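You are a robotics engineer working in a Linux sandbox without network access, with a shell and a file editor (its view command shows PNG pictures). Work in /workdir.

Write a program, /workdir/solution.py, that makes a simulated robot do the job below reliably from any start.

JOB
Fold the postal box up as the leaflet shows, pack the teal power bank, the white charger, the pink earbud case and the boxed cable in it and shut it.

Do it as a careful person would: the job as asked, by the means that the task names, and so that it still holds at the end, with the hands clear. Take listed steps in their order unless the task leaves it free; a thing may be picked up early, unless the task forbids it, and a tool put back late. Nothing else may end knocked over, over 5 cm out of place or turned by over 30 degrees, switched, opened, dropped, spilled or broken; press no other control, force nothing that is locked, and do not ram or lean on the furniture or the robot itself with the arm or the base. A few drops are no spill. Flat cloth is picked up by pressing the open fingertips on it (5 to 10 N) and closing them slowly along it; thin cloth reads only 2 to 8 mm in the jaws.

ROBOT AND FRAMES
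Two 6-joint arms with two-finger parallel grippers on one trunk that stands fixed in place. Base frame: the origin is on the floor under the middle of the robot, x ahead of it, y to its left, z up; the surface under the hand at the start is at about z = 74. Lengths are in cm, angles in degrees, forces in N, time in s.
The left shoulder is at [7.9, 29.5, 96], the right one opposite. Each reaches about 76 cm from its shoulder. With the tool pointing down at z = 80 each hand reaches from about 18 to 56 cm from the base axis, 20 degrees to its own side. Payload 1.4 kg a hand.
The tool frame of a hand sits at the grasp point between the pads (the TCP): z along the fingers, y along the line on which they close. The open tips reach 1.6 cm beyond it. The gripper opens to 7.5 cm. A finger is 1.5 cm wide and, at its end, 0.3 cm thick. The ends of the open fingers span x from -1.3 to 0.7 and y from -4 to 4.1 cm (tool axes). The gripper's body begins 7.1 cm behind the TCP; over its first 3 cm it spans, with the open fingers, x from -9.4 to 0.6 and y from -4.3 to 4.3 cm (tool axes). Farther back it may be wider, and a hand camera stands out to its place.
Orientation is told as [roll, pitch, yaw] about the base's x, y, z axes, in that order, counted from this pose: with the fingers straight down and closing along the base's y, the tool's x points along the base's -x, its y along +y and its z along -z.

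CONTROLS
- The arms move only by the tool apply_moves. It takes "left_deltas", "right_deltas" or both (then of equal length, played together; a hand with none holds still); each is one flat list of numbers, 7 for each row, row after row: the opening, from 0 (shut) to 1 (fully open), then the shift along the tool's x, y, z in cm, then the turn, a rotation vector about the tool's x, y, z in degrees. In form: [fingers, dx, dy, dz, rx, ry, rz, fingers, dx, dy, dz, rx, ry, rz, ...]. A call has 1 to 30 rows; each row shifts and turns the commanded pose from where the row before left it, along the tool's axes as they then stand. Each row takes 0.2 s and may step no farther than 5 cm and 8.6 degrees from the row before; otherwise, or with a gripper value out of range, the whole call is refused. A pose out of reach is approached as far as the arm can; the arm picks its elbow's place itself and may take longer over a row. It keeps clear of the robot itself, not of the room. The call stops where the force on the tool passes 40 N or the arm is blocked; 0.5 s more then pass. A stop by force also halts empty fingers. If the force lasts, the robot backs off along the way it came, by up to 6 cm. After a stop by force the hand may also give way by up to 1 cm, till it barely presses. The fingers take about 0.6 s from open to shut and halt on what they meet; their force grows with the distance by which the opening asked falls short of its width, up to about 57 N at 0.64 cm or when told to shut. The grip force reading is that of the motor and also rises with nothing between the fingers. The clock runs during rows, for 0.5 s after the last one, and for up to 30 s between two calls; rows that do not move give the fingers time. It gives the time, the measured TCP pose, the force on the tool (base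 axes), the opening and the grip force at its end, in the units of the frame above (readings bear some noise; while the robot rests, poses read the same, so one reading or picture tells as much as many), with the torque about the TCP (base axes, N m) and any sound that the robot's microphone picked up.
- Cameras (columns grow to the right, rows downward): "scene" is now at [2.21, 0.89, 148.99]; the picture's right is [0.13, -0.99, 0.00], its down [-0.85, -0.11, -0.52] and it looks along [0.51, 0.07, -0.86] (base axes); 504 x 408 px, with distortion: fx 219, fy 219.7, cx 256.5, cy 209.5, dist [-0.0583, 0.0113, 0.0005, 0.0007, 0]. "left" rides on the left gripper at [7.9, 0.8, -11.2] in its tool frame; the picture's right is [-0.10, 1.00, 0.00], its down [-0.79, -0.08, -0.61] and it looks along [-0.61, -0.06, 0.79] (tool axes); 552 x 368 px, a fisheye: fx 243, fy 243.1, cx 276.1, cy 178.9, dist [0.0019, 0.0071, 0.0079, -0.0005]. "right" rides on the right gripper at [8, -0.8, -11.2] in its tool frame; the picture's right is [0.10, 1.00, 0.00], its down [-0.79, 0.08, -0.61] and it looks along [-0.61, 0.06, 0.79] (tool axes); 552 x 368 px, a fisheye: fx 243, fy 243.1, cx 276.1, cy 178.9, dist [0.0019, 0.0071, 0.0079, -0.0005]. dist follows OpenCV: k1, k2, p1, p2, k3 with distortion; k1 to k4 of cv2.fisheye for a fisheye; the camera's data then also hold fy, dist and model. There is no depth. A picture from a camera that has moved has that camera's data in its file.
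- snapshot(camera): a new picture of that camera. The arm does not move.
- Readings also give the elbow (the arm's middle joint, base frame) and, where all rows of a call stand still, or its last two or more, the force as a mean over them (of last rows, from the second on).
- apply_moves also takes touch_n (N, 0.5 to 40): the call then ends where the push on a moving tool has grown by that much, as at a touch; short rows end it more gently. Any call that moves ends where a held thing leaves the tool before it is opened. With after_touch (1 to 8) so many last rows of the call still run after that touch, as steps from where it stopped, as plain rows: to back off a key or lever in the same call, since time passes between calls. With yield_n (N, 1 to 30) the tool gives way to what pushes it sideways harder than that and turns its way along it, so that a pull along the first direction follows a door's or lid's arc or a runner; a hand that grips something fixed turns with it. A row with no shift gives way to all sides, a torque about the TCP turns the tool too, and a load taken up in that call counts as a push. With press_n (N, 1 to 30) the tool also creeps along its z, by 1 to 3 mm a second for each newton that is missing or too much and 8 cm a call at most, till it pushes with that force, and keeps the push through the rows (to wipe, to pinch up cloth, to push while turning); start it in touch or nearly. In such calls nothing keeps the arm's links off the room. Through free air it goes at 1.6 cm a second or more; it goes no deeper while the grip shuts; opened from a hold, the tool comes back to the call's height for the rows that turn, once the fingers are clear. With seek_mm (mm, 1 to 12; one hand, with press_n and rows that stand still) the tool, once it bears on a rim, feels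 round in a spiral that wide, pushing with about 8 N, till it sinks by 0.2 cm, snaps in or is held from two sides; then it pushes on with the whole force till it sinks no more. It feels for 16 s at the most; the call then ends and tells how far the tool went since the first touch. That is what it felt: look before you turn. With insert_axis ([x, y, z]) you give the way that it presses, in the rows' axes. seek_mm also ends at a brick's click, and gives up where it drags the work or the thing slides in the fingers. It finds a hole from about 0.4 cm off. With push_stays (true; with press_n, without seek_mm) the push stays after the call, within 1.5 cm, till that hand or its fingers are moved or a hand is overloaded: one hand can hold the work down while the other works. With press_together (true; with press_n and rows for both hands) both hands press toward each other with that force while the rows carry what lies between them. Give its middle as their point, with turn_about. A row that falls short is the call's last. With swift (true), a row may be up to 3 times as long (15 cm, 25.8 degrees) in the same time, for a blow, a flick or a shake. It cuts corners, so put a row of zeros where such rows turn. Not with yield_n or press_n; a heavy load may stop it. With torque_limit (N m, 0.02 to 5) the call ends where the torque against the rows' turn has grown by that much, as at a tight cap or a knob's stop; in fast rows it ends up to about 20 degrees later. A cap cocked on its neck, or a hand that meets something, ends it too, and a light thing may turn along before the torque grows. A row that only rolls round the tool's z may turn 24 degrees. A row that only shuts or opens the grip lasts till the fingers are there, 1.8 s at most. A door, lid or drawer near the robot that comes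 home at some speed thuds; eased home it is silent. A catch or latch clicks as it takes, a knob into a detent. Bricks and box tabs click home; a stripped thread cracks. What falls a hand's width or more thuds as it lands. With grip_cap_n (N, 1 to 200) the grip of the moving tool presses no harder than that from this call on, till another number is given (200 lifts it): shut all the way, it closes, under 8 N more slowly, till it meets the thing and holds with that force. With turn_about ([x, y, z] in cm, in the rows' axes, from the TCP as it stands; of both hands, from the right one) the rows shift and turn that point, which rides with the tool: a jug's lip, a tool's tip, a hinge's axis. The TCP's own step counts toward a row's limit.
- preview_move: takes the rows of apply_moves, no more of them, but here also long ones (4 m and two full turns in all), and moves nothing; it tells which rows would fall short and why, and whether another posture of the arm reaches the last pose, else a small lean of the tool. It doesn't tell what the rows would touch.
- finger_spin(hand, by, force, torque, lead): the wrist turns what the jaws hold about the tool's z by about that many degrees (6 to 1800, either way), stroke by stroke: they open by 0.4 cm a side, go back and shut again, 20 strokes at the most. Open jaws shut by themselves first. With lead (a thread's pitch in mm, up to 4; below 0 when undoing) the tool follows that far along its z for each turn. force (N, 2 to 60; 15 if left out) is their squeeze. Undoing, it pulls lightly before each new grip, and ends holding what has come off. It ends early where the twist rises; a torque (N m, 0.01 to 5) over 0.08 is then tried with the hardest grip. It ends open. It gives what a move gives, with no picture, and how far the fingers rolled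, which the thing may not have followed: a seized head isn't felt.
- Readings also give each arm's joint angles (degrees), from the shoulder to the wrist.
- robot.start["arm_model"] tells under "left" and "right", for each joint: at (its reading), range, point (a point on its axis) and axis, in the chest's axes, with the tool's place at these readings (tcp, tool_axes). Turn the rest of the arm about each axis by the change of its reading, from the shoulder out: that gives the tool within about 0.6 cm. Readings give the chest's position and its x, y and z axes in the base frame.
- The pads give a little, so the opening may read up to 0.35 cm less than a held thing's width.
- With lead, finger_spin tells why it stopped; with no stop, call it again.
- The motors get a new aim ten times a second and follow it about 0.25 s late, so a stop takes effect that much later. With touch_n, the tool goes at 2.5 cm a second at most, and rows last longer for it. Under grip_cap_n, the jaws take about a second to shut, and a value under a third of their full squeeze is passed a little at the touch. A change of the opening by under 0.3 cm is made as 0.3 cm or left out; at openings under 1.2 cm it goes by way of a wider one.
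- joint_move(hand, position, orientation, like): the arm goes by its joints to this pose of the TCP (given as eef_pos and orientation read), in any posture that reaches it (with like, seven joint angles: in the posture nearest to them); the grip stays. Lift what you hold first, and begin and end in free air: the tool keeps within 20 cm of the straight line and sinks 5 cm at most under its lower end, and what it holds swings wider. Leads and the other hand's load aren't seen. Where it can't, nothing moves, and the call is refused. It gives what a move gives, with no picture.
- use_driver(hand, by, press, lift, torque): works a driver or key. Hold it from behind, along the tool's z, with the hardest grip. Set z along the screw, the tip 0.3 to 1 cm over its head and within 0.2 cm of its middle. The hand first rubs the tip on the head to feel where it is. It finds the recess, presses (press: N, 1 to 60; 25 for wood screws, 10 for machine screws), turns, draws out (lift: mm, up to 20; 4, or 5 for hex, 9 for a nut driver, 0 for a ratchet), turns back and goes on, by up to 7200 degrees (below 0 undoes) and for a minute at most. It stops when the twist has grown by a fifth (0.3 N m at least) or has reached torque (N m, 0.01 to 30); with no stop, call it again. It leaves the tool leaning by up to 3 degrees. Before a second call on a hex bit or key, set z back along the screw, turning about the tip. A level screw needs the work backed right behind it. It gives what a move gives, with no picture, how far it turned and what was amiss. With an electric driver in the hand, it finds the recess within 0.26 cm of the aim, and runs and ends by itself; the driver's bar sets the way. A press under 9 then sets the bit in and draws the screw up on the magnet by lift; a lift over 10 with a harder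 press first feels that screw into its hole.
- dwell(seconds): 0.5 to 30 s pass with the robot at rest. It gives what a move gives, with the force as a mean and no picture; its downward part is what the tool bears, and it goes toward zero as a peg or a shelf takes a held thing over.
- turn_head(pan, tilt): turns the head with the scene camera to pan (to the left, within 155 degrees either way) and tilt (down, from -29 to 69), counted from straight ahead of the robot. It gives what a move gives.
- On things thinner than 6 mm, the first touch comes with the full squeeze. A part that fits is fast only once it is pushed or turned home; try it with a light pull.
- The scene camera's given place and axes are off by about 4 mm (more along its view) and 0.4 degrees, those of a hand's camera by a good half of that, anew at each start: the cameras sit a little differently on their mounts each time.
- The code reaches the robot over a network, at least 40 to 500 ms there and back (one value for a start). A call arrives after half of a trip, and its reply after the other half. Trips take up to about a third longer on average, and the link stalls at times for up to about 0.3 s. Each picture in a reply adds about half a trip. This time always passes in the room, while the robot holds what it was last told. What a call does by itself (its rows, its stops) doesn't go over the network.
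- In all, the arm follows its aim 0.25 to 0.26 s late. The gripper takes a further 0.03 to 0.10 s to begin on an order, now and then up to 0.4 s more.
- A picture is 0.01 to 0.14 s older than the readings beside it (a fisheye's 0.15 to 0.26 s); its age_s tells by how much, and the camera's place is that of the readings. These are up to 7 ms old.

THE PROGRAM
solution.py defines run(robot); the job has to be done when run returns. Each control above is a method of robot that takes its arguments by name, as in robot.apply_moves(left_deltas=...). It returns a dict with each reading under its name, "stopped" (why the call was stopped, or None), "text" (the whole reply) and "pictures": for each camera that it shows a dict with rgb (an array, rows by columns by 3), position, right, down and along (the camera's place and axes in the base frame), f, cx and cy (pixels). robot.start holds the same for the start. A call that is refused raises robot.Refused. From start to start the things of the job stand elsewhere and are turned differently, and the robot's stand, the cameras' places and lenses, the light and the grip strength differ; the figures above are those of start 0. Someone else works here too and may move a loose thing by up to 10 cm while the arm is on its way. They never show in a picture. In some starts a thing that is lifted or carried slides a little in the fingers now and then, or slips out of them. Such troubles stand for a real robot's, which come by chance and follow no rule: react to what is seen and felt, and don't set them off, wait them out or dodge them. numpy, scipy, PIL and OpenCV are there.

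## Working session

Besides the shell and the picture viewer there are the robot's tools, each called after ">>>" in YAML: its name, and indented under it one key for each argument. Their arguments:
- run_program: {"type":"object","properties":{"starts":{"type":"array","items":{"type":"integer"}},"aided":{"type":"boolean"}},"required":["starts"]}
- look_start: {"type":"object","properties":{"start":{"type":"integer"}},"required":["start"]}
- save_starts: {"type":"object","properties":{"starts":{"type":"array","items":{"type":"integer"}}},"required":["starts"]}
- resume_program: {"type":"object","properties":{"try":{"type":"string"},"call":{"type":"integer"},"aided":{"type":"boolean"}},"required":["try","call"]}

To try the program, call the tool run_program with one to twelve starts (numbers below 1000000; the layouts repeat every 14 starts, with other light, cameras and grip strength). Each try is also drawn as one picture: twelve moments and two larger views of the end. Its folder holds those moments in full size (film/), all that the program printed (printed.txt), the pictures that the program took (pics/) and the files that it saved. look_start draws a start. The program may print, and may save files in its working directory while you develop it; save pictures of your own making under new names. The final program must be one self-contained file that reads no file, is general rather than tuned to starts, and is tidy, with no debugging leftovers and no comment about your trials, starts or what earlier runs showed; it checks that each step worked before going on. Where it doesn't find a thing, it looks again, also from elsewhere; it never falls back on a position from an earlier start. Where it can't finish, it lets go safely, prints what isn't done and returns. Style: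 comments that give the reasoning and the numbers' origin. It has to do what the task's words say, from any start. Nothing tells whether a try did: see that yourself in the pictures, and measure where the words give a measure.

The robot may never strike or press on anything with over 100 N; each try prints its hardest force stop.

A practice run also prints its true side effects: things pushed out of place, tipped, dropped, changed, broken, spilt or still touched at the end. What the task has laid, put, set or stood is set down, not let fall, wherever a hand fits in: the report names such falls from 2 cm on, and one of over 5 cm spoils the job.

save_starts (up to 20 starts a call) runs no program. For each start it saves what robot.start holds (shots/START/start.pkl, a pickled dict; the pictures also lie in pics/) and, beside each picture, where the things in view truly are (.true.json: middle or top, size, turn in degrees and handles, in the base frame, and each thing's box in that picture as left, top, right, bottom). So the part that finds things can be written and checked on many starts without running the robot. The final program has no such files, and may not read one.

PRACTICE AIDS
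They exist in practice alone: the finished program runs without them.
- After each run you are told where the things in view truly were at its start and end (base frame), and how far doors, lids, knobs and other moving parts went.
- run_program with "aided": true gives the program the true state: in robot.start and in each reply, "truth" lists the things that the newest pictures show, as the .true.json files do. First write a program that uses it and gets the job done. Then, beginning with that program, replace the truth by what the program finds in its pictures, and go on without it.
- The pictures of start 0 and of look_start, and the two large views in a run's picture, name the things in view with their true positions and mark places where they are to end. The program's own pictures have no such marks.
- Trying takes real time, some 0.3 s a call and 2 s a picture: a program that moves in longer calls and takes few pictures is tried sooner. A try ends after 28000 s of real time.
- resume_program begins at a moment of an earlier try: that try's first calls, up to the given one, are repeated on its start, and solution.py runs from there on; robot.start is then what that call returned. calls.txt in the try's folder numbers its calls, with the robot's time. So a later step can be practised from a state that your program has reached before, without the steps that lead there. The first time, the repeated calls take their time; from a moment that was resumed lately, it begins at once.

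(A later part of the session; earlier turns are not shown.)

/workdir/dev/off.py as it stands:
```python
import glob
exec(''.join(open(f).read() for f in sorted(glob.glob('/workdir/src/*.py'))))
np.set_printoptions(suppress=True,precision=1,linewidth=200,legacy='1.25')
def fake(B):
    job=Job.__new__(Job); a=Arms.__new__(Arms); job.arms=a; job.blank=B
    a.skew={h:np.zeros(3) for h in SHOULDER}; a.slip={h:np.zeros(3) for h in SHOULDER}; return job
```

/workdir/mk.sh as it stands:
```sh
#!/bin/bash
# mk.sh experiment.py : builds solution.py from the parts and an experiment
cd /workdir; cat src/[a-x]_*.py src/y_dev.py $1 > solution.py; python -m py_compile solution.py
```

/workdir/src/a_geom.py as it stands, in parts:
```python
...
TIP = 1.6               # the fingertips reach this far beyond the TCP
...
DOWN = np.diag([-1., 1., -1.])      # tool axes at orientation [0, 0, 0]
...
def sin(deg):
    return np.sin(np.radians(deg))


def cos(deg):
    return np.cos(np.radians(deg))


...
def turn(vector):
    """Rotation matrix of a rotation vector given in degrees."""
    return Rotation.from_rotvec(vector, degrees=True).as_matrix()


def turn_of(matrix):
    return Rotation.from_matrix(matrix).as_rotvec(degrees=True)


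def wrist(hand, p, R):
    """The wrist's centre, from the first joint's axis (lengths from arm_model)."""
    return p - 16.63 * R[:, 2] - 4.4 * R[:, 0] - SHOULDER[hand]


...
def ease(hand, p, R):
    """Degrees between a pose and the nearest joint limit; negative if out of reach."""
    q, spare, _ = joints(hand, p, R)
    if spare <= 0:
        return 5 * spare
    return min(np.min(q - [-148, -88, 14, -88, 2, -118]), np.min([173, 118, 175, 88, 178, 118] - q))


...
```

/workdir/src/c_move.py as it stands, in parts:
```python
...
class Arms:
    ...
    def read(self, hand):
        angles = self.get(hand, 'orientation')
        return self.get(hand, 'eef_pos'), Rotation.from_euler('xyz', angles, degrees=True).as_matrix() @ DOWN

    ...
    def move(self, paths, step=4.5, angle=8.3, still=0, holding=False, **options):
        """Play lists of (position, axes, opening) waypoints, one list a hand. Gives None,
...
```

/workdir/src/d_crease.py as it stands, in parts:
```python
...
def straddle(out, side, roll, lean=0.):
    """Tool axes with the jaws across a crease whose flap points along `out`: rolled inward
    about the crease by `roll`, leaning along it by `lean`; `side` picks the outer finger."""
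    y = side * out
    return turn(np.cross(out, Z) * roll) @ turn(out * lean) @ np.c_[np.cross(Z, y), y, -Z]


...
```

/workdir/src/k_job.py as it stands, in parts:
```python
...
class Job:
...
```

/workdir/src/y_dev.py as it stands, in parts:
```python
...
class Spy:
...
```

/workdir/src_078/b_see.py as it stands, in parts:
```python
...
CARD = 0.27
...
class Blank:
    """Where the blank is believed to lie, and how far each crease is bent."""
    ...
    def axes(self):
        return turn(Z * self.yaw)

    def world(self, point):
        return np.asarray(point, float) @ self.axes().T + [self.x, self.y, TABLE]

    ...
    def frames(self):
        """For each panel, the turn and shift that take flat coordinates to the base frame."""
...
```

>>> run_program:
  starts: [0,2,6,8,9,11]
  aided: true

```text
start 0: the program ran to its end; ended at 570 s after 537 calls; force stops 3, the hardest at 44 N; side effects: none; picture: runs/082_start0/film.png
truly, at the start (base frame, cm): postal box middle [42.1, -12.9, 74.1], turned 176.0 degrees; teal power bank middle [62.7, 11.8, 75.7], turned 148.0 degrees; postal box inside top [42.0, -13.1, 74.3], turned 176.0 degrees; white charger middle [55.9, 16.0, 75.7], turned 148.0 degrees; pink earbud case middle [49.6, 20.0, 75.7], turned 148.0 degrees; boxed cable middle [42.8, 24.2, 75.6], turned 148.0 degrees; postal box right side middle [30.5, -12.1, 74.1], turned to 0.0 degrees (shut 90.0, open 0.0); postal box right front ear middle [31.3, -0.9, 74.1], turned to -0.0 degrees (shut 90.0, open 0.0); postal box front wall middle [42.8, -1.8, 74.1], turned to -0.0 degrees (shut 90.0, open 0.0); postal box wall top middle [43.0, 0.9, 74.1], turned to -0.0 degrees (shut 90.0, open 0.0); postal box inner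 wall middle [43.2, 3.6, 74.1], turned to 0.0 degrees (shut 90.0, open 0.0); postal box right back ear middle [29.8, -23.1, 74.1], turned to 0.0 degrees (shut 90.0, open 0.0); postal box back wall middle [41.3, -23.9, 74.1], turned to -0.0 degrees (shut 90.0, open 0.0); work tray middle [52.9, 18.4, 74.3], turned 148.0 degrees; postal box left side middle [53.6, -13.7, 74.1], turned to 0.0 degrees (shut 90.0, open 0.0); postal box left front ear middle [54.4, -2.5, 74.1], turned to -0.0 degrees (shut 90.0, open 0.0)
truly, at the end (base frame, cm): postal box middle [38.4, -15.3, 74.1], turned 178.0 degrees; teal power bank middle [62.7, 11.8, 75.7], turned 148.0 degrees; postal box inside top [38.4, -15.5, 74.3], turned 178.0 degrees; white charger middle [55.9, 16.0, 75.7], turned 148.0 degrees; pink earbud case middle [49.6, 20.0, 75.7], turned 148.0 degrees; boxed cable middle [42.8, 24.2, 75.6], turned 148.0 degrees; postal box right side middle [28.7, -14.9, 76.5], turned to 78.0 degrees (shut 90.0, open 0.0); postal box right back ear middle [28.3, -26.0, 76.5], turned to -0.7 degrees (shut 90.0, open 0.0); postal box back wall middle [38.0, -26.4, 74.2], turned to 0.0 degrees (shut 90.0, open 0.0); postal box right front ear middle [29.1, -3.7, 76.5], turned to -0.7 degrees (shut 90.0, open 0.0); postal box front wall middle [38.8, -4.2, 74.2], turned to 0.2 degrees (shut 90.0, open 0.0); postal box left side middle [49.9, -15.7, 74.2], turned to 0.3 degrees (shut 90.0, open 0.0); postal box left back ear middle [49.5, -26.7, 74.2], turned to 0.2 degrees (shut 90.0, open 0.0); postal box wall top middle [38.9, -1.5, 74.2], turned to -0.1 degrees (shut 90.0, open 0.0); postal box lid middle [37.6, -36.9, 74.2], turned to -0.0 degrees (shut 90.0, open 0.0); postal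 box right lid wing middle [27.0, -36.8, 74.2], turned to 0.9 degrees (shut 90.0, open 0.0)
truly, parts that move: postal box right side turns from 90 (shut) to 0 (open) degrees: 0 at the start, -0.1 to 139.4 on the way, 78 at the end; postal box right front ear turns from 90 (shut) to 0 (open) degrees: -0 at the start, -10.3 to 0.3 on the way, -0.7 at the end; postal box front wall turns from 90 (shut) to 0 (open) degrees: -0 at the start, -0 to 0.4 on the way, 0.2 at the end; postal box wall top turns from 90 (shut) to 0 (open) degrees: -0 at the start, -0.1 to -0 on the way, -0.1 at the end; postal box inner wall turns from 90 (shut) to 0 (open) degrees: 0 at the start, -0.1 to 0 on the way, -0.1 at the end; postal box right back ear turns from 90 (shut) to 0 (open) degrees: 0 at the start, -10.3 to 1.3 on the way, -0.7 at the end; postal box back wall turns from 90 (shut) to 0 (open) degrees: -0 at the start, -0 to 0.4 on the way, 0 at the end; postal box left side turns from 90 (shut) to 0 (open) degrees: 0 at the start, 0 to 0.4 on the way, 0.3 at the end
edge 21.5 
[ns@11] 11 30 38 75 81 82 82 82 82 82 82 STOP bear  1 (right hand): force 40 N  82 79 25 STOP land  6 (right hand): force 44 N  STOP bear  1 (right hand): force 40 N  21 37 68 78 TROUBLE the near side does not stay bent

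start 2: the program ran to its end; ended at 559 s after 513 calls; force stops 0; side effects: none; picture: runs/082_start2/film.png
truly, at the start (base frame, cm): postal box middle [35.9, -11.2, 74.1], turned -159.0 degrees; teal power bank middle [39.8, 27.6, 75.7], turned -26.0 degrees; postal box inside top [36.0, -11.4, 74.3], turned -159.0 degrees; white charger middle [47.0, 24.1, 75.7], turned -26.0 degrees; pink earbud case middle [53.6, 20.8, 75.7], turned -26.0 degrees; boxed cable middle [60.8, 17.3, 75.6], turned -26.0 degrees; postal box front wall middle [31.8, -0.9, 74.1], turned to -0.0 degrees (shut 90.0, open 0.0); postal box right front ear middle [21.0, -5.0, 74.1], turned to -0.0 degrees (shut 90.0, open 0.0); postal box wall top middle [30.8, 1.6, 74.1], turned to -0.0 degrees (shut 90.0, open 0.0); postal box inner wall middle [29.9, 4.1, 74.1], turned to 0.0 degrees (shut 90.0, open 0.0); postal box right side middle [25.1, -15.4, 74.1], turned to 0.0 degrees (shut 90.0, open 0.0); postal box left front ear middle [42.5, 3.5, 74.1], turned to -0.0 degrees (shut 90.0, open 0.0); postal box left side middle [46.7, -7.0, 74.1], turned to 0.0 degrees (shut 90.0, open 0.0); postal box right back ear middle [29.2, -25.7, 74.1], turned to 0.0 degrees (shut 90.0, open 0.0); postal box back wall middle [40.0, -21.5, 74.1], turned to -0.0 degrees (shut 90.0, open 0.0); postal box left back ear middle [50.7, -17.3, 74.1], turned to 0.0 degrees (shut 90.0, open 0.0)
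truly, at the end (base frame, cm): postal box middle [40.2, -15.1, 74.1], turned -168.0 degrees; teal power bank middle [39.8, 27.6, 75.7], turned -26.0 degrees; postal box inside top [40.3, -15.3, 74.3], turned -168.0 degrees; white charger middle [47.0, 24.1, 75.7], turned -26.0 degrees; pink earbud case middle [53.6, 20.8, 75.7], turned -26.0 degrees; boxed cable middle [60.8, 17.3, 75.6], turned -26.0 degrees; postal box right side middle [30.9, -17.0, 76.5], turned to 82.5 degrees (shut 90.0, open 0.0); postal box right back ear middle [33.2, -27.8, 76.5], turned to 0.1 degrees (shut 90.0, open 0.0); postal box back wall middle [42.4, -26.0, 74.1], turned to 0.0 degrees (shut 90.0, open 0.0); postal box left side middle [51.6, -12.8, 74.2], turned to 0.3 degrees (shut 90.0, open 0.0); postal box right front ear middle [28.7, -6.0, 76.5], turned to 0.1 degrees (shut 90.0, open 0.0); postal box front wall middle [38.0, -4.3, 74.2], turned to 0.2 degrees (shut 90.0, open 0.0); postal box left back ear middle [53.7, -23.6, 74.2], turned to 0.2 degrees (shut 90.0, open 0.0); postal box lid middle [44.5, -36.3, 74.1], turned to -0.0 degrees (shut 90.0, open 0.0); postal box wall top middle [37.5, -1.6, 74.2], turned to -0.1 degrees (shut 90.0, open 0.0); postal box right lid wing middle [34.3, -38.7, 74.2], turned to 0.0 degrees (shut 90.0, open 0.0)
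truly, parts that move: postal box front wall turns from 90 (shut) to 0 (open) degrees: -0 at the start, -0 to 0.4 on the way, 0.2 at the end; postal box right front ear turns from 90 (shut) to 0 (open) degrees: -0 at the start, -10.1 to 0.3 on the way, 0.1 at the end; postal box wall top turns from 90 (shut) to 0 (open) degrees: -0 at the start, -0.1 to -0 on the way, -0.1 at the end; postal box inner wall turns from 90 (shut) to 0 (open) degrees: 0 at the start, 0 to 0 on the way, 0 at the end; postal box right side turns from 90 (shut) to 0 (open) degrees: 0 at the start, 0 to 139.4 on the way, 82.5 at the end; postal box left front ear turns from 90 (shut) to 0 (open) degrees: -0 at the start, -0 to 0.4 on the way, 0.4 at the end; postal box left side turns from 90 (shut) to 0 (open) degrees: 0 at the start, 0 to 0.3 on the way, 0.3 at the end; postal box right back ear turns from 90 (shut) to 0 (open) degrees: 0 at the start, -10.1 to 0.2 on the way, 0.1 at the end
edge 18.75 
[ns@11] 9 25 36 72 81 82 82 82 82 82 82 82 82 82 82 82 82 82 TROUBLE the near side does not stay bent

start 6: the program ran to its end; ended at 934 s after 767 calls; force stops 3, the hardest at 62 N; side effects: none; picture: runs/082_start6/film.png
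truly, at the start (base frame, cm): postal box middle [45.8, -15.0, 74.1], turned -178.0 degrees; teal power bank middle [52.9, 14.8, 75.7], turned 5.0 degrees; postal box inside top [45.8, -15.2, 74.3], turned -178.0 degrees; white charger middle [60.8, 15.6, 75.7], turned 5.0 degrees; pink earbud case middle [68.2, 16.1, 75.7], turned 5.0 degrees; boxed cable middle [76.2, 16.8, 75.6], turned 5.0 degrees; postal box right side middle [34.2, -15.5, 74.1], turned to 0.0 degrees (shut 90.0, open 0.0); postal box right front ear middle [33.8, -4.3, 74.1], turned to -0.0 degrees (shut 90.0, open 0.0); postal box right back ear middle [34.7, -26.5, 74.1], turned to 0.0 degrees (shut 90.0, open 0.0); postal box front wall middle [45.4, -4.0, 74.1], turned to -0.0 degrees (shut 90.0, open 0.0); postal box wall top middle [45.2, -1.2, 74.1], turned to -0.0 degrees (shut 90.0, open 0.0); postal box inner wall middle [45.1, 1.5, 74.1], turned to 0.0 degrees (shut 90.0, open 0.0); postal box back wall middle [46.2, -26.1, 74.1], turned to -0.0 degrees (shut 90.0, open 0.0); postal box right lid wing middle [36.1, -37.4, 74.1], turned to 0.0 degrees (shut 90.0, open 0.0); postal box left side middle [57.3, -14.6, 74.1], turned to 0.0 degrees (shut 90.0, open 0.0); postal box left front ear middle [56.9, -3.4, 74.1], turned to -0.0 degrees (shut 90.0, open 0.0)
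truly, at the end (base frame, cm): postal box middle [46.2, -14.8, 74.2], turned 173.0 degrees; teal power bank middle [52.9, 14.8, 75.7], turned 5.0 degrees; postal box inside top [46.2, -15.0, 74.3], turned 173.0 degrees; white charger middle [60.8, 15.6, 75.7], turned 5.0 degrees; pink earbud case middle [68.2, 16.1, 75.7], turned 5.0 degrees; boxed cable middle [76.2, 16.8, 75.6], turned 5.0 degrees; postal box right back ear middle [33.5, -24.3, 74.9], turned to 1.3 degrees (shut 90.0, open 0.0); postal box right side middle [34.8, -13.4, 74.8], turned to 15.7 degrees (shut 90.0, open 0.0); postal box back wall middle [44.8, -25.8, 74.1], turned to 0.0 degrees (shut 90.0, open 0.0); postal box lid middle [43.5, -36.3, 74.1], turned to -0.0 degrees (shut 90.0, open 0.0); postal box right lid wing middle [33.0, -35.2, 74.2], turned to 1.4 degrees (shut 90.0, open 0.0); postal box right front ear middle [36.3, -2.2, 74.8], turned to 0.1 degrees (shut 90.0, open 0.0); postal box front wall middle [47.6, -3.8, 74.2], turned to 0.0 degrees (shut 90.0, open 0.0); postal box left back ear middle [56.3, -27.2, 74.1], turned to 0.0 degrees (shut 90.0, open 0.0); postal box left side middle [57.7, -16.3, 74.2], turned to -0.0 degrees (shut 90.0, open 0.0); postal box wall top middle [48.0, -1.1, 74.2], turned to -0.0 degrees (shut 90.0, open 0.0)
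truly, parts that move: postal box right side turns from 90 (shut) to 0 (open) degrees: 0 at the start, 0 to 50.3 on the way, 15.7 at the end; postal box right front ear turns from 90 (shut) to 0 (open) degrees: -0 at the start, -0 to 0.1 on the way, 0.1 at the end; postal box right back ear turns from 90 (shut) to 0 (open) degrees: 0 at the start, 0 to 1.4 on the way, 1.3 at the end; postal box front wall turns from 90 (shut) to 0 (open) degrees: -0 at the start, -0 to 1 on the way, 0 at the end; postal box wall top turns from 90 (shut) to 0 (open) degrees: -0 at the start, -0.1 to -0 on the way, -0 at the end; postal box inner wall turns from 90 (shut) to 0 (open) degrees: 0 at the start, -0.2 to 0 on the way, -0.1 at the end; postal box back wall turns from 90 (shut) to 0 (open) degrees: -0 at the start, -0.3 to 2.7 on the way, 0 at the end; postal box right lid wing turns from 90 (shut) to 0 (open) degrees: 0 at the start, 0 to 1.4 on the way, 1.4 at the end
edge 31.75 
[ns@11] 10 STOP bear  1 (right hand): force 47 N  13 STOP leave  1 (right hand): force 62 N  14 STOP bear  1 (right hand): force 58 N  18 17 16 16 16 16 16 16 16 16 16 16 16 16 16 TROUBLE the near side does not stay bent

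start 8: the program ran to its end; ended at 583 s after 523 calls; force stops 0; side effects: none; picture: runs/082_start8/film.png
truly, at the start (base frame, cm): postal box middle [37.4, -21.5, 74.1], turned 167.0 degrees; teal power bank middle [68.8, 14.3, 75.7], turned -170.0 degrees; postal box inside top [37.3, -21.7, 74.3], turned 167.0 degrees; white charger middle [60.9, 12.8, 75.7], turned -170.0 degrees; pink earbud case middle [53.6, 11.7, 75.7], turned -170.0 degrees; boxed cable middle [45.7, 10.3, 75.6], turned -170.0 degrees; postal box right side middle [26.1, -19.0, 74.1], turned to 0.0 degrees (shut 90.0, open 0.0); postal box front wall middle [39.8, -10.7, 74.1], turned to -0.0 degrees (shut 90.0, open 0.0); postal box wall top middle [40.4, -8.1, 74.1], turned to -0.0 degrees (shut 90.0, open 0.0); postal box right front ear middle [28.6, -8.0, 74.1], turned to -0.0 degrees (shut 90.0, open 0.0); postal box back wall middle [35.0, -32.4, 74.1], turned to -0.0 degrees (shut 90.0, open 0.0); postal box left side middle [48.7, -24.1, 74.1], turned to 0.0 degrees (shut 90.0, open 0.0); postal box right back ear middle [23.7, -29.8, 74.1], turned to 0.0 degrees (shut 90.0, open 0.0); postal box inner wall middle [41.0, -5.4, 74.1], turned to -0.0 degrees (shut 90.0, open 0.0); postal box left front ear middle [51.1, -13.1, 74.1], turned to -0.0 degrees (shut 90.0, open 0.0); postal box left back ear middle [46.2, -34.8, 74.1], turned to 0.0 degrees (shut 90.0, open 0.0)
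truly, at the end (base frame, cm): postal box middle [39.8, -17.8, 74.2], turned 166.0 degrees; teal power bank middle [68.8, 14.3, 75.7], turned -170.0 degrees; postal box inside top [39.8, -17.9, 74.3], turned 166.0 degrees; white charger middle [60.9, 12.8, 75.7], turned -170.0 degrees; pink earbud case middle [53.6, 11.7, 75.7], turned -170.0 degrees; boxed cable middle [45.7, 10.3, 75.6], turned -170.0 degrees; postal box right side middle [30.6, -15.5, 76.5], turned to 83.1 degrees (shut 90.0, open 0.0); postal box right back ear middle [28.0, -26.2, 76.5], turned to 0.2 degrees (shut 90.0, open 0.0); postal box back wall middle [37.2, -28.5, 74.2], turned to -0.0 degrees (shut 90.0, open 0.0); postal box left side middle [51.0, -20.5, 74.2], turned to 0.4 degrees (shut 90.0, open 0.0); postal box front wall middle [42.4, -7.0, 74.2], turned to 0.2 degrees (shut 90.0, open 0.0); postal box right front ear middle [33.3, -4.6, 76.5], turned to 0.3 degrees (shut 90.0, open 0.0); postal box left back ear middle [48.4, -31.2, 74.2], turned to 0.4 degrees (shut 90.0, open 0.0); postal box wall top middle [43.1, -4.3, 74.2], turned to -0.1 degrees (shut 90.0, open 0.0); postal box lid middle [34.6, -38.8, 74.1], turned to 0.0 degrees (shut 90.0, open 0.0); postal box right lid wing middle [24.3, -36.6, 74.2], turned to 0.2 degrees (shut 90.0, open 0.0)
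truly, parts that move: postal box right side turns from 90 (shut) to 0 (open) degrees: 0 at the start, 0 to 140.1 on the way, 83.1 at the end; postal box front wall turns from 90 (shut) to 0 (open) degrees: -0 at the start, -0 to 0.5 on the way, 0.2 at the end; postal box wall top turns from 90 (shut) to 0 (open) degrees: -0 at the start, -0.1 to -0 on the way, -0.1 at the end; postal box right front ear turns from 90 (shut) to 0 (open) degrees: -0 at the start, -11.7 to 0.4 on the way, 0.3 at the end; postal box back wall turns from 90 (shut) to 0 (open) degrees: -0 at the start, -0 to 0.2 on the way, -0 at the end; postal box left side turns from 90 (shut) to 0 (open) degrees: 0 at the start, 0 to 0.5 on the way, 0.4 at the end; postal box right back ear turns from 90 (shut) to 0 (open) degrees: 0 at the start, -11.7 to 0.3 on the way, 0.2 at the end; postal box inner wall turns from 90 (shut) to 0 (open) degrees: -0 at the start, -0 to -0 on the way, -0 at the end
edge 23.0 
[ns@11] 11 12 23 32 74 77 82 82 83 83 83 83 83 83 83 83 83 83 TROUBLE the near side does not stay bent

start 9: the program ran to its end; ended at 1441 s after 1384 calls; force stops 3, the hardest at 54 N; side effects: none; picture: runs/082_start9/film.png
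truly, at the start (base frame, cm): postal box middle [44.7, -12.9, 74.1], turned 174.0 degrees; teal power bank middle [60.9, 16.0, 75.7], turned 163.0 degrees; postal box inside top [44.7, -13.1, 74.3], turned 174.0 degrees; white charger middle [53.3, 18.3, 75.7], turned 163.0 degrees; pink earbud case middle [46.2, 20.6, 75.7], turned 163.0 degrees; boxed cable middle [38.6, 23.0, 75.6], turned 163.0 degrees; postal box right side middle [33.2, -11.7, 74.1], turned to 0.0 degrees (shut 90.0, open 0.0); postal box right front ear middle [34.4, -0.5, 74.1], turned to -0.0 degrees (shut 90.0, open 0.0); work tray middle [49.8, 19.9, 74.3], turned 163.0 degrees; postal box right back ear middle [32.1, -22.7, 74.1], turned to 0.0 degrees (shut 90.0, open 0.0); postal box front wall middle [45.9, -1.9, 74.1], turned to -0.0 degrees (shut 90.0, open 0.0); postal box wall top middle [46.2, 0.8, 74.1], turned to -0.0 degrees (shut 90.0, open 0.0); postal box inner wall middle [46.5, 3.5, 74.1], turned to 0.0 degrees (shut 90.0, open 0.0); postal box back wall middle [43.6, -23.9, 74.1], turned to -0.0 degrees (shut 90.0, open 0.0); postal box right lid wing middle [31.9, -33.6, 74.1], turned to 0.0 degrees (shut 90.0, open 0.0); postal box left side middle [56.2, -14.1, 74.1], turned to 0.0 degrees (shut 90.0, open 0.0)
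truly, at the end (base frame, cm): postal box middle [41.6, -15.7, 74.1], turned -176.0 degrees; teal power bank middle [60.9, 16.0, 75.7], turned 163.0 degrees; postal box inside top [41.6, -15.9, 74.3], turned -176.0 degrees; white charger middle [53.3, 18.3, 75.7], turned 163.0 degrees; pink earbud case middle [46.2, 20.6, 75.7], turned 163.0 degrees; boxed cable middle [38.6, 23.0, 75.6], turned 163.0 degrees; postal box back wall middle [42.3, -26.8, 74.1], turned to 0.0 degrees (shut 90.0, open 0.0); postal box right side middle [32.3, -16.4, 76.6], turned to 85.3 degrees (shut 90.0, open 0.0); postal box left side middle [53.0, -15.0, 75.0], turned to 19.9 degrees (shut 90.0, open 0.0); postal box left back ear middle [53.7, -25.9, 75.0], turned to 0.9 degrees (shut 90.0, open 0.0); postal box right back ear middle [32.4, -27.3, 76.5], turned to -13.9 degrees (shut 90.0, open 0.0); postal box front wall middle [40.8, -4.7, 74.2], turned to 0.2 degrees (shut 90.0, open 0.0); postal box wall top middle [40.6, -2.0, 74.2], turned to -0.1 degrees (shut 90.0, open 0.0); postal box left front ear middle [52.2, -3.7, 75.0], turned to 0.4 degrees (shut 90.0, open 0.0); postal box right front ear middle [30.8, -5.3, 76.5], turned to -13.8 degrees (shut 90.0, open 0.0); postal box lid middle [43.1, -37.3, 74.1], turned to -0.0 degrees (shut 90.0, open 0.0)
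truly, parts that move: postal box right side turns from 90 (shut) to 0 (open) degrees: 0 at the start, 0 to 147.4 on the way, 85.3 at the end; postal box right front ear turns from 90 (shut) to 0 (open) degrees: -0 at the start, -30.8 to 0.4 on the way, -13.8 at the end; postal box right back ear turns from 90 (shut) to 0 (open) degrees: 0 at the start, -30.8 to 0.9 on the way, -13.9 at the end; postal box front wall turns from 90 (shut) to 0 (open) degrees: -0 at the start, -0 to 0.6 on the way, 0.2 at the end; postal box wall top turns from 90 (shut) to 0 (open) degrees: -0 at the start, -0.1 to -0 on the way, -0.1 at the end; postal box inner wall turns from 90 (shut) to 0 (open) degrees: 0 at the start, -0.1 to 0 on the way, -0.1 at the end; postal box back wall turns from 90 (shut) to 0 (open) degrees: -0 at the start, -0 to 1.7 on the way, 0 at the end; postal box right lid wing turns from 90 (shut) to 0 (open) degrees: 0 at the start, 0 to 0.7 on the way, 0.5 at the end
edge 27.25 
[ns@11] 6 12 STOP leave  2 (right hand): force 54 N  25 9 21 36 40 70 79 82 84 84 85 85 STOP bear  1 (right hand): force 40 N  85 87 87 
[fs@536] 17 STOP bear  1 (right hand): force 40 N  30 36 77 26 20 20 20 20 20 20 20 20 20 20 20 20 20 TROUBLE the far side does not stay bent

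start 11: the program ran to its end; ended at 518 s after 515 calls; force stops 0; side effects: none; picture: runs/082_start11/film.png
truly, at the start (base frame, cm): postal box middle [52.5, -20.7, 74.1], turned 173.0 degrees; teal power bank middle [68.8, 9.2, 75.7], turned 178.0 degrees; postal box inside top [52.4, -20.8, 74.3], turned 173.0 degrees; white charger middle [60.8, 9.4, 75.7], turned 178.0 degrees; pink earbud case middle [53.5, 9.8, 75.7], turned 178.0 degrees; boxed cable middle [45.5, 10.1, 75.6], turned 178.0 degrees; postal box right side middle [41.0, -19.2, 74.1], turned to 0.0 degrees (shut 90.0, open 0.0); postal box right front ear middle [42.5, -8.0, 74.1], turned to -0.0 degrees (shut 90.0, open 0.0); postal box right back ear middle [39.6, -30.1, 74.1], turned to 0.0 degrees (shut 90.0, open 0.0); postal box front wall middle [53.9, -9.7, 74.1], turned to -0.0 degrees (shut 90.0, open 0.0); postal box wall top middle [54.3, -7.0, 74.1], turned to -0.0 degrees (shut 90.0, open 0.0); postal box back wall middle [51.0, -31.6, 74.1], turned to -0.0 degrees (shut 90.0, open 0.0); postal box inner wall middle [54.6, -4.3, 74.1], turned to 0.0 degrees (shut 90.0, open 0.0); postal box right lid wing middle [39.1, -41.0, 74.1], turned to 0.0 degrees (shut 90.0, open 0.0); postal box left side middle [63.9, -22.2, 74.1], turned to 0.0 degrees (shut 90.0, open 0.0); postal box lid middle [49.6, -42.1, 74.1], turned to 0.0 degrees (shut 90.0, open 0.0)
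truly, at the end (base frame, cm): postal box middle [44.8, -19.9, 74.2], turned 173.0 degrees; teal power bank middle [68.8, 9.2, 75.7], turned 178.0 degrees; postal box inside top [44.8, -20.1, 74.3], turned 173.0 degrees; white charger middle [60.8, 9.4, 75.7], turned 178.0 degrees; pink earbud case middle [53.5, 9.8, 75.7], turned 178.0 degrees; boxed cable middle [45.5, 10.1, 75.6], turned 178.0 degrees; postal box right side middle [35.4, -18.8, 76.5], turned to 81.5 degrees (shut 90.0, open 0.0); postal box right back ear middle [34.1, -29.7, 76.5], turned to -0.6 degrees (shut 90.0, open 0.0); postal box back wall middle [43.5, -30.9, 74.2], turned to -0.0 degrees (shut 90.0, open 0.0); postal box right front ear middle [36.6, -7.6, 76.5], turned to -0.6 degrees (shut 90.0, open 0.0); postal box front wall middle [46.1, -8.9, 74.2], turned to 0.2 degrees (shut 90.0, open 0.0); postal box left side middle [56.3, -21.2, 74.2], turned to 0.3 degrees (shut 90.0, open 0.0); postal box left back ear middle [55.0, -32.2, 74.2], turned to 0.3 degrees (shut 90.0, open 0.0); postal box wall top middle [46.4, -6.2, 74.2], turned to -0.1 degrees (shut 90.0, open 0.0); postal box lid middle [42.3, -41.4, 74.1], turned to 0.0 degrees (shut 90.0, open 0.0); postal box inner wall middle [46.7, -3.5, 74.2], turned to -0.0 degrees (shut 90.0, open 0.0)
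truly, parts that move: postal box right side turns from 90 (shut) to 0 (open) degrees: 0 at the start, 0 to 137.5 on the way, 81.5 at the end; postal box right front ear turns from 90 (shut) to 0 (open) degrees: -0 at the start, -6.4 to -0 on the way, -0.6 at the end; postal box right back ear turns from 90 (shut) to 0 (open) degrees: 0 at the start, -6.4 to 0.1 on the way, -0.6 at the end; postal box front wall turns from 90 (shut) to 0 (open) degrees: -0 at the start, -0 to 1.1 on the way, 0.2 at the end; postal box wall top turns from 90 (shut) to 0 (open) degrees: -0 at the start, -0.1 to -0 on the way, -0.1 at the end; postal box back wall turns from 90 (shut) to 0 (open) degrees: -0 at the start, -0 to 0.3 on the way, -0 at the end; postal box inner wall turns from 90 (shut) to 0 (open) degrees: 0 at the start, 0 to 0 on the way, -0 at the end; postal box right lid wing turns from 90 (shut) to 0 (open) degrees: 0 at the start, 0 to 0.1 on the way, 0 at the end
edge 27.0 
[ns@11] 7 8 9 10 21 25 38 70 78 81 81 81 81 81 81 81 81 81 TROUBLE the near side does not stay bent
```

```bash
cd /workdir && for s in 9 6; do echo "--- $s"; grep -v '^  v' runs/082_start$s/detail.txt | cut -c1-150 | grep -v expected | sed -n '1,60p' | awk 'NR<50' ; done; grep '^  v' runs/082_start9/detail.txt | sed -n '30,48p'
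```

```text
--- 9
== near side call 11
drag z0.1 [-1.7 -2.4  0. ]
near side from 0.2 d1.0 z-0.0 peak 25
near side from 6.3 d1.0 z0.0 peak 32
   STOP leave<stroke<crease stopped in row 2 (right hand): force 54 N 
near side from 11.5 d2.2 z-0.0 peak 65
near side from 24.9 d2.5 z-0.5 peak 25
near side from 9.0 d2.2 z-0.6 peak 62
near side from 20.7 d2.4 z-0.5 peak 85
near side from 36.4 d3.0 z-0.2 peak 86
near side from 39.6 d3.2 z-0.3 peak 145
near side from 70.2 d5.2 z0.0 peak 168
drag z0.0 [-2.9  0.5  0. ]
near side from 78.3 d5.8 z0.0 peak 168
near side from 82.5 d5.8 z0.0 peak 168
near side from 83.7 d5.8 z0.0 peak 169
near side from 84.1 d5.8 z0.0 peak 168
drag z0.0 [-3.3  0.2  0. ]
near side from 84.1 d5.8 z0.0 peak 168
   STOP bear<fold_over<stroke stopped in row 1 (right hand): force 40 N 
near side from 85.3 d5.8 z0.0 peak 85
near side from 85.3 d5.8 z-0.3 peak 168
drag z0.0 [-2.8  0.1  0. ]
near side from 85.9 d5.8 z-0.3 peak 169
== far side call 536
drag z-0.7 [-6.8  0.2  0. ]
far side from 0.4 d1.0 z0.0 peak 44
   STOP bear<lift_flap<stroke stopped in row 1 (right hand): force 40 N 
far side from 17.3 d2.3 z0.0 peak 17
far side from 30.1 d2.7 z0.0 peak 82
far side from 35.5 d3.0 z-0.4 peak 146
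far side from 77.4 d5.8 z-0.8 peak 168
far side from 25.8 d2.6 z-1.3 peak 54
far side from 20.0 d2.4 z-1.5 peak 65
far side from 20.0 d2.4 z-1.4 peak 49
far side from 19.8 d2.4 z-1.3 peak 72
drag z-0.9 [-2.1  1.6  0. ]
far side from 20.3 d2.4 z-1.5 peak 52
far side from 19.8 d2.4 z-1.4 peak 48
far side from 19.8 d2.4 z-1.5 peak 52
drag z-0.9 [-3.6  1.1  0. ]
far side from 20.3 d2.4 z-1.5 peak 49
far side from 19.9 d2.4 z-1.4 peak 49
drag z-1.0 [-3.   0.4  0. ]
far side from 20.1 d2.4 z-1.4 peak 49
far side from 19.8 d2.4 z-1.4 peak 49
drag z-0.9 [-3.   0.1  0. ]
far side from 20.0 d2.4 z-1.5 peak 48
far side from 19.8 d2.4 z-1.4 peak 51
--- 6
== near side call 11
near side from 0.0 d1.0 z0.0 peak 29
   STOP bear<lift_flap<stroke stopped in row 1 (right hand): force 47 N 
near side from 10.4 d2.2 z0.2 peak 10
drag z-0.4 [3.  0.1 0. ]
   STOP leave<stroke<crease stopped in row 1 (right hand): force 62 N 
near side from 12.9 d2.2 z0.0 peak 48
drag z-0.7 [-5.   0.4  0. ]
   STOP bear<lift_flap<stroke stopped in row 1 (right hand): force 58 N 
near side from 14.1 d2.3 z0.0 peak 14
drag z0.1 [-9.8  1.7  0. ]
near side from 17.7 d2.3 z1.7 peak 25
drag z0.2 [-6.2  1.6  0. ]
near side from 17.4 d2.3 z1.8 peak 27
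drag z0.6 [-3.9  1.1  0. ]
near side from 16.8 d2.3 z1.9 peak 21
near side from 16.3 d2.3 z1.9 peak 25
near side from 16.0 d2.3 z1.9 peak 23
near side from 16.1 d2.3 z1.9 peak 21
near side from 16.2 d2.3 z2.1 peak 21
near side from 16.0 d2.3 z2.0 peak 19
near side from 15.9 d2.3 z2.0 peak 21
near side from 15.8 d2.3 z2.0 peak 21
near side from 15.8 d2.3 z2.0 peak 18
near side from 15.8 d2.3 z2.1 peak 21
near side from 15.7 d2.3 z2.1 peak 18
near side from 15.8 d2.3 z2.1 peak 21
  v30 r 0.77 at 36.8,-15.9,3 err[-0.2  0.2 -0.5] [-1.4  2.1  0.7] [-0.  -0.3  0.2] far side 77/77
  v31 r 0.79 at 37.0,-15.9,4 err[-0.3  0.3  0.2] [-1.1  2.2  0.7] [-0.  -0.3  0.2] far side 26/26
  v32 r 0.85 at 37.4,-16.1,4 err[-0.2  0.3  0.1] [-0.8  2.3  0.6] [ 0.  -0.4  0.2] far side 20/20
  v33 r 0.80 at 38.3,-16.3,4 err[-0.1  0.3 -0.3] [-0.9  1.9  0.7] [ 0.  -0.4  0.2] far side 20/20
  v34 r 0.78 at 38.9,-16.4,3 err[-0.   0.3  0.4] [-0.9  1.6  0.6] [ 0.  -0.4  0.2] far side 20/20
  v35 r 0.80 at 40.1,-16.6,3 err[ 0.1  0.3 -0.2] [-0.9  1.5  0.6] [ 0.  -0.4  0.2] far side 20/20
  v36 r 0.77 at 38.4,-15.5,4 err[-0.1  0.1 -0.3] [-1.1  1.6  0.7] [ 0.  -0.4  0.3] far side 20/20
  v37 r 0.80 at 39.4,-15.6,4 err[-0.   0.3 -0.2] [-1.1  1.7  0.7] [ 0.  -0.4  0.2] far side 20/20
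  v38 r 0.77 at 40.1,-15.9,4 err[ 0.   0.2 -0.3] [-1.1  1.7  0.8] [ 0.  -0.4  0.2] far side 20/20
  v39 r 0.79 at 41.6,-16.1,3 err[-0.   0.2 -0. ] [-1.   1.7  0.8] [ 0.  -0.4  0.2] far side 20/20
  v40 r 0.78 at 38.8,-15.3,4 err[-0.1  0.1  0.3] [-1.   1.7  0.7] [ 0.  -0.4  0.3] far side 20/20
  v41 r 0.77 at 40.0,-15.4,4 err[0.  0.2 0.2] [-1.1  1.7  0.7] [ 0.  -0.4  0.2] far side 20/20
  v42 r 0.78 at 41.0,-15.4,4 err[-0.   0.3 -0.2] [-1.   1.6  0.7] [ 0.  -0.4  0.2] far side 20/20
  v43 r 0.75 at 39.0,-15.2,5 err[ 0.   0.1 -0.3] [-1.   1.4  0.8] [ 0.  -0.4  0.3] far side 20/20
  v44 r 0.78 at 39.9,-15.2,5 err[-0.   0.2 -0.3] [-1.   1.4  0.8] [ 0.  -0.4  0.2] far side 20/20
  v45 r 0.80 at 41.0,-15.1,4 err[0.1 0.4 0. ] [-0.5  1.3  0.8] [ 0.  -0.4  0.3] far side 20/20
  v46 r 0.74 at 39.0,-15.3,5 err[-0.   0.1 -0.2] [-0.9  1.3  0.8] [ 0.  -0.4  0.2] far side 20/20
  v47 r 0.81 at 40.1,-15.3,5 err[0.1 0.3 0.5] [-1.   1.1  0.8] [ 0.  -0.4  0.2] far side 20/20
  v48 r 0.81 at 41.6,-15.5,4 err[0.  0.2 0.1] [-1.   1.3  0.8] [ 0.  -0.4  0.2] far side 20/20
```

```bash
cd /workdir && cat > tmp/e.py <<'E'
def run(robot):
    DEV.update(loud=True, steps=False, quiet=True, maxstops=6)
    job = Job(Spy(robot)); a = job.arms; r = job.robot
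    P = np.array([36., -16, 84]); R = DOWN @ turn(Z * 60)
    def lag(tag):
        out = []
        for d in (X + Z, -X - Z, Y, -Y):
            a.move({'right': [(P + 3 * d, R, 7.5), (P, R, 7.5)]}, still=2)
            p, S = a.read('right'); out.append([*(p - P), *turn_of(S @ R.T)])
        print(tag, np.mean(out, 0).round(2), np.ptp(out, axis=0).round(2))
    lag('start')
    print(r.preview_move(right_deltas=[1, 0, 0, 1, 0, 0, 0])['text'][:400])
    for Q in (P + [4, -3, 3], P + [4, -3, 3]):
        a.move({'right': [(Q + [0.5, 0.5, 0.5], R, 7.5)]})
        a.reply.update(r.joint_move(hand='right', position=Q.tolist(), orientation=Rotation.from_matrix(R @ DOWN).as_euler('xyz', degrees=True).tolist()))
        print(a.reply['text'][:200].replace('\n', ' | '))
        print('after jm', (a.read('right')[0] - Q).round(2), turn_of(a.read('right')[1] @ R.T).round(2), a.reply['clock'])
        a.aimed['right'] = Q, R
        lag('jm')
    a.move({'right': [(np.array([36, -16, 73.5]), R, 7.5)]}, step=0.5); print(a.reply['text'][:500])
    a.move({'right': [(P, R, 7.5)]}); lag('after stop')
    a.reply.update(r.joint_move(hand='right', position=P.tolist(), orientation=Rotation.from_matrix(R @ DOWN).as_euler('xyz', degrees=True).tolist()))
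    lag('jm')
E
./mk.sh tmp/e.py
```

```text
(no output)
```

>>> run_program:
  starts: [9]
  aided: true

```text
start 9: the program ran to its end; ended at 42 s after 28 calls; force stops 1, the hardest at 48 N; side effects: none; picture: runs/083_start9/film.png
truly, at the start (base frame, cm): postal box middle [44.7, -12.9, 74.1], turned 174.0 degrees; teal power bank middle [60.9, 16.0, 75.7], turned 163.0 degrees; postal box inside top [44.7, -13.1, 74.3], turned 174.0 degrees; white charger middle [53.3, 18.3, 75.7], turned 163.0 degrees; pink earbud case middle [46.2, 20.6, 75.7], turned 163.0 degrees; boxed cable middle [38.6, 23.0, 75.6], turned 163.0 degrees; postal box right side middle [33.2, -11.7, 74.1], turned to 0.0 degrees (shut 90.0, open 0.0); postal box right front ear middle [34.4, -0.5, 74.1], turned to -0.0 degrees (shut 90.0, open 0.0); work tray middle [49.8, 19.9, 74.3], turned 163.0 degrees; postal box right back ear middle [32.1, -22.7, 74.1], turned to 0.0 degrees (shut 90.0, open 0.0); postal box front wall middle [45.9, -1.9, 74.1], turned to -0.0 degrees (shut 90.0, open 0.0); postal box wall top middle [46.2, 0.8, 74.1], turned to -0.0 degrees (shut 90.0, open 0.0); postal box inner wall middle [46.5, 3.5, 74.1], turned to 0.0 degrees (shut 90.0, open 0.0); postal box back wall middle [43.6, -23.9, 74.1], turned to -0.0 degrees (shut 90.0, open 0.0); postal box right lid wing middle [31.9, -33.6, 74.1], turned to 0.0 degrees (shut 90.0, open 0.0); postal box left side middle [56.2, -14.1, 74.1], turned to 0.0 degrees (shut 90.0, open 0.0)
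truly, at the end (base frame, cm): postal box middle [44.7, -12.9, 74.1], turned 174.0 degrees; teal power bank middle [60.9, 16.0, 75.7], turned 163.0 degrees; postal box inside top [44.7, -13.1, 74.3], turned 174.0 degrees; white charger middle [53.3, 18.3, 75.7], turned 163.0 degrees; pink earbud case middle [46.2, 20.6, 75.7], turned 163.0 degrees; boxed cable middle [38.6, 23.0, 75.6], turned 163.0 degrees; postal box right side middle [33.2, -11.7, 74.2], turned to 0.1 degrees (shut 90.0, open 0.0); postal box right back ear middle [32.1, -22.7, 74.2], turned to 0.3 degrees (shut 90.0, open 0.0); postal box back wall middle [43.6, -23.9, 74.2], turned to 0.1 degrees (shut 90.0, open 0.0); postal box right front ear middle [34.4, -0.5, 74.2], turned to -0.0 degrees (shut 90.0, open 0.0); postal box front wall middle [45.9, -1.9, 74.2], turned to 0.0 degrees (shut 90.0, open 0.0); postal box right lid wing middle [31.9, -33.6, 74.2], turned to 0.0 degrees (shut 90.0, open 0.0); postal box lid middle [42.5, -34.4, 74.2], turned to -0.1 degrees (shut 90.0, open 0.0); postal box wall top middle [46.2, 0.8, 74.2], turned to -0.0 degrees (shut 90.0, open 0.0); postal box left side middle [56.2, -14.1, 74.2], turned to 0.0 degrees (shut 90.0, open 0.0); postal box left back ear middle [55.1, -25.1, 74.2], turned to 0.1 degrees (shut 90.0, open 0.0)
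truly, parts that move: postal box right side turns from 90 (shut) to 0 (open) degrees: 0 at the start, 0 to 0.1 on the way, 0.1 at the end; postal box right front ear turns from 90 (shut) to 0 (open) degrees: -0 at the start, -0 to -0 on the way, -0 at the end; postal box right back ear turns from 90 (shut) to 0 (open) degrees: 0 at the start, 0 to 0.3 on the way, 0.3 at the end; postal box front wall turns from 90 (shut) to 0 (open) degrees: -0 at the start, -0 to -0 on the way, 0 at the end; postal box wall top turns from 90 (shut) to 0 (open) degrees: -0 at the start, -0 to -0 on the way, -0 at the end; postal box inner wall turns from 90 (shut) to 0 (open) degrees: 0 at the start, 0 to 0 on the way, 0 at the end; postal box back wall turns from 90 (shut) to 0 (open) degrees: -0 at the start, -0 to 0.1 on the way, 0.1 at the end; postal box right lid wing turns from 90 (shut) to 0 (open) degrees: 0 at the start, 0 to 0 on the way, 0 at the end
start [ 0.06 -0.03  0.05 -0.27  0.16  0.12] [0.26 0.12 0.21 0.16 0.48 0.4 ]
every row is in reach
clock: 9.3 | left_eef_pos: [34.35, 19.48, 95.28] | left_orientation: [-0.5, -0.3, -0.4] | left_ft_force: [-0.2, 0.9, -0.1] | left_ft_torque: [0.02, -0.01, -0.03] | left_gripper_width: 7.5 | left_grip_force: 0.0 | l
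after jm [-0.05 -0.02 -0.04] [-0.34  0.38 -0.1 ] 9.3
jm [-0.14 -0.06  0.1  -0.22  0.13  0.07] [0.27 0.3  0.21 0.18 0.71 0.5 ]
clock: 17.0 | left_eef_pos: [34.35, 19.48, 95.28] | left_orientation: [-0.5, -0.3, -0.4] | left_ft_force: [-0.6, 0.5, 0.0] | left_ft_torque: [0.01, 0.04, -0.02] | left_gripper_width: 7.5 | left_grip_force: 0.0 | le
after jm [-0.02  0.06 -0.08] [-0.37  0.25 -0.2 ] 17.0
jm [-0.02 -0.01 -0.07 -0.15 -0.03  0.  ] [0.48 0.1  0.21 0.21 0.57 0.4 ]
   STOP run<<module><_run_code stopped in row 21 (right hand): force 48 N 
clock: 28.5
left_eef_pos: [34.35, 19.48, 95.28]
left_orientation: [-0.5, -0.3, -0.4]
left_ft_force: [0.4, -0.6, -0.4]
left_ft_torque: [-0.02, -0.03, 0.0]
left_gripper_width: 7.5
left_grip_force: 0.0
left_joint angles: [17.7, 15.6, 0.0, 92.9, 71.1, 89.6, 17.3]
left_elbow: [14.7, 27.2, 121.4]
right_eef_pos: [35.8, -16.01, 76.05]
right_orientation: [-0.4, 1.6, -59.8]
right_ft_force: [-0.1, 0.2, 5.5]
right_ft_torque: [0.09, -0.26, -0.05]
right_gripper_width: 7.5
right_grip_force: 0.0
right_joint ang
after stop [-0.38 -0.02  0.05 -0.43  0.65  0.25] [0.16 0.21 0.13 0.17 0.48 0.3 ]
jm [-0.02  0.    0.07 -0.22  0.08 -0.25] [0.08 0.16 0.13 0.16 0.48 0.3 ]
```

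```bash
cd /workdir && cat > tmp/sw.py <<'E'
exec(open('/workdir/dev/off.py').read())
def sweep(b, su, a, side, yaw, lean, r=3.4, v=6.):
    R = b.axes() @ turn(Z*yaw) @ straddle(Y, side, -lean)
    tip = b.world([su*(9.15+r*cos(a)), v, max(r*sin(a),1)])
    return tip - TIP*R[:,2], R
for su in (-1,1):
  for pos in [(38,-12,0),(42,-12,0),(42,-16,0),(38,-16,0)]:
    b=Blank(*pos); out=[]
    for side in (1,-1):
      o=[]
      for yaw in (-40,-20,0,20,40):
        for lean in (50,60):
            ps=[sweep(b,su,a,side,yaw,lean) for a in (0,45,90,135)]+[sweep(b,su,0,side,yaw,lean,v=16)]
            o.append((round(min(ease('left',*p) for p in ps)),yaw,lean,round(min(wrist('left',*p)[0]+6 for p in ps))))
      print(su,pos,side,[x for x in o if x[0]>0])
print('wings')
def wing(b, su, back, lid, a, side, lean, r=2.7):
    B=Blank(b.x,b.y,b.yaw,{**b.bent,'back wall':back,'lid':lid,'near wing':a,'far wing':a})
    F,t=B.frames()['far wing' if su>0 else 'near wing']
    tip=F@[su*(8.74+r),-26.2,CARD/2]+t
    z=turn(F[:,2]*lean*su)@F[:,1]; y=side*F[:,2]
    R=np.c_[np.cross(y,z),y,z]
    return tip-TIP*z,R
for pos in [(39,-8,0),(39,-13,0),(36,-8,0),(39,-8,-12),(39,-8,12)]:
  b=Blank(*pos)
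  for su in (-1,1):
    o=[]
    for side in (1,-1):
      for lean in (-20,0,20):
        ps=[wing(b,su,45,0,a,side,lean) for a in range(0,161,10)]
        o.append((round(min(ease('right',*p) for p in ps)),side,lean, 'x out' if ps[0][1][0,0]*su>0 else 'x in'))
    print(pos,su,sorted(o)[::-1][:4])
print('tuck')
def tuck(b, back, a, side, lean):
    B=Blank(b.x,b.y,b.yaw,{**b.bent,'back wall':back,'tuck':a})
    F,t=B.frames()['tuck']
    tip=F@[0,-31.8,CARD/2]+t
    z=turn(F[:,2]*lean)@F[:,1]; y=side*F[:,2]
    R=np.c_[np.cross(y,z),y,z]
    return tip-TIP*z,R
for pos in [(39,-8,0),(39,-13,0),(36,-8,0)]:
  for back in (45,25):
    b=Blank(*pos); o=[]
    for side in (1,-1):
      for lean in (-40,-20,0,20,40):
        ps=[tuck(b,back,a,side,lean) for a in range(0,106,15)]
        o.append((round(min(ease('right',*p) for p in ps)),side,lean))
    print(pos,back,sorted(o)[::-1][:4])
E
python tmp/sw.py
```

```text
-1 (38, -12, 0) 1 [(38, -40, 50, 38), (28, -40, 60, 39), (38, -20, 50, 34), (28, -20, 60, 35), (30, 0, 50, 30), (28, 0, 60, 30), (16, 20, 50, 25), (4, 20, 60, 24), (8, 40, 50, 20)]
-1 (38, -12, 0) -1 [(6, 20, 50, 17), (10, 40, 50, 13)]
-1 (42, -12, 0) 1 [(24, -40, 50, 42), (15, -40, 60, 43), (38, -20, 50, 38), (28, -20, 60, 39), (40, 0, 50, 34), (34, 0, 60, 34), (24, 20, 50, 29), (18, 20, 60, 28), (15, 40, 50, 24)]
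-1 (42, -12, 0) -1 [(11, 20, 50, 21), (13, 40, 50, 17)]
-1 (42, -16, 0) 1 [(19, -40, 50, 42), (39, -20, 50, 38), (29, -20, 60, 39), (43, 0, 50, 34), (38, 0, 60, 34), (29, 20, 50, 29), (17, 20, 60, 28), (20, 40, 50, 24)]
-1 (42, -16, 0) -1 [(16, 20, 50, 21), (21, 40, 50, 17), (1, 40, 60, 16)]
-1 (38, -16, 0) 1 [(37, -40, 50, 38), (28, -40, 60, 39), (40, -20, 50, 34), (29, -20, 60, 35), (34, 0, 50, 30), (31, 0, 60, 30), (21, 20, 50, 25), (6, 20, 60, 24), (14, 40, 50, 20)]
-1 (38, -16, 0) -1 [(13, 20, 50, 17), (18, 40, 50, 13)]
1 (38, -12, 0) 1 [(40, 0, 50, 49), (30, 0, 60, 49), (49, 20, 50, 44), (41, 20, 60, 43), (38, 40, 50, 39), (36, 40, 60, 38)]
1 (38, -12, 0) -1 [(14, 40, 50, 32), (17, 40, 60, 31)]
1 (42, -12, 0) 1 [(16, 0, 60, 53), (48, 20, 50, 48), (40, 20, 60, 47), (40, 40, 50, 43), (38, 40, 60, 42)]
1 (42, -12, 0) -1 [(12, 40, 50, 36), (15, 40, 60, 35)]
1 (42, -16, 0) 1 [(46, 20, 50, 48), (44, 20, 60, 47), (37, 40, 50, 43), (36, 40, 60, 42)]
1 (42, -16, 0) -1 [(16, 40, 50, 36), (18, 40, 60, 35)]
1 (38, -16, 0) 1 [(29, 0, 50, 49), (32, 0, 60, 49), (52, 20, 50, 44), (45, 20, 60, 43), (35, 40, 50, 39), (34, 40, 60, 38)]
1 (38, -16, 0) -1 [(2, 20, 60, 35), (18, 40, 50, 32), (20, 40, 60, 31)]
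wings
(39, -8, 0) -1 [(-4, 1, 0, 'x out'), (-5, 1, 20, 'x out'), (-7, 1, -20, 'x out'), (-56, -1, 0, 'x in')]
(39, -8, 0) 1 [(-31, -1, 20, 'x out'), (-39, -1, 0, 'x out'), (-43, 1, 20, 'x in'), (-59, -1, -20, 'x out')]
(39, -13, 0) -1 [(5, 1, 0, 'x out'), (2, 1, 20, 'x out'), (-3, 1, -20, 'x out'), (-56, -1, 0, 'x in')]
(39, -13, 0) 1 [(-28, -1, 20, 'x out'), (-31, -1, 0, 'x out'), (-48, -1, -20, 'x out'), (-54, 1, 20, 'x in')]
(36, -8, 0) -1 [(1, 1, -20, 'x out'), (0, 1, 0, 'x out'), (-3, 1, 20, 'x out'), (-54, -1, 20, 'x in')]
(36, -8, 0) 1 [(-26, -1, 20, 'x out'), (-37, -1, 0, 'x out'), (-45, 1, 20, 'x in'), (-57, -1, -20, 'x out')]
(39, -8, -12) -1 [(-15, 1, 20, 'x out'), (-16, 1, 0, 'x out'), (-23, 1, -20, 'x out'), (-58, -1, 0, 'x in')]
(39, -8, -12) 1 [(-28, 1, 20, 'x in'), (-34, -1, 20, 'x out'), (-49, -1, 0, 'x out'), (-52, 1, 0, 'x in')]
(39, -8, 12) -1 [(4, 1, 0, 'x out'), (-3, 1, 20, 'x out'), (-11, 1, -20, 'x out'), (-57, -1, 0, 'x in')]
(39, -8, 12) 1 [(-9, 1, -20, 'x in'), (-30, -1, 20, 'x out'), (-30, -1, 0, 'x out'), (-47, -1, -20, 'x out')]
tuck
(39, -8, 0) 45 [(26, 1, -20), (24, 1, -40), (-2, 1, 0), (-11, 1, 40)]
(39, -8, 0) 25 [(17, 1, -40), (13, 1, -20), (-16, 1, 0), (-27, 1, 20)]
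(39, -13, 0) 45 [(29, 1, -40), (23, 1, -20), (-5, 1, 0), (-17, 1, 40)]
(39, -13, 0) 25 [(18, 1, -40), (-2, 1, -20), (-23, 1, 20), (-34, 1, 40)]
(36, -8, 0) 45 [(27, 1, -20), (23, 1, -40), (1, 1, 0), (-22, 1, 20)]
(36, -8, 0) 25 [(17, 1, -40), (13, 1, -20), (-11, 1, 0), (-30, 1, 40)]
```

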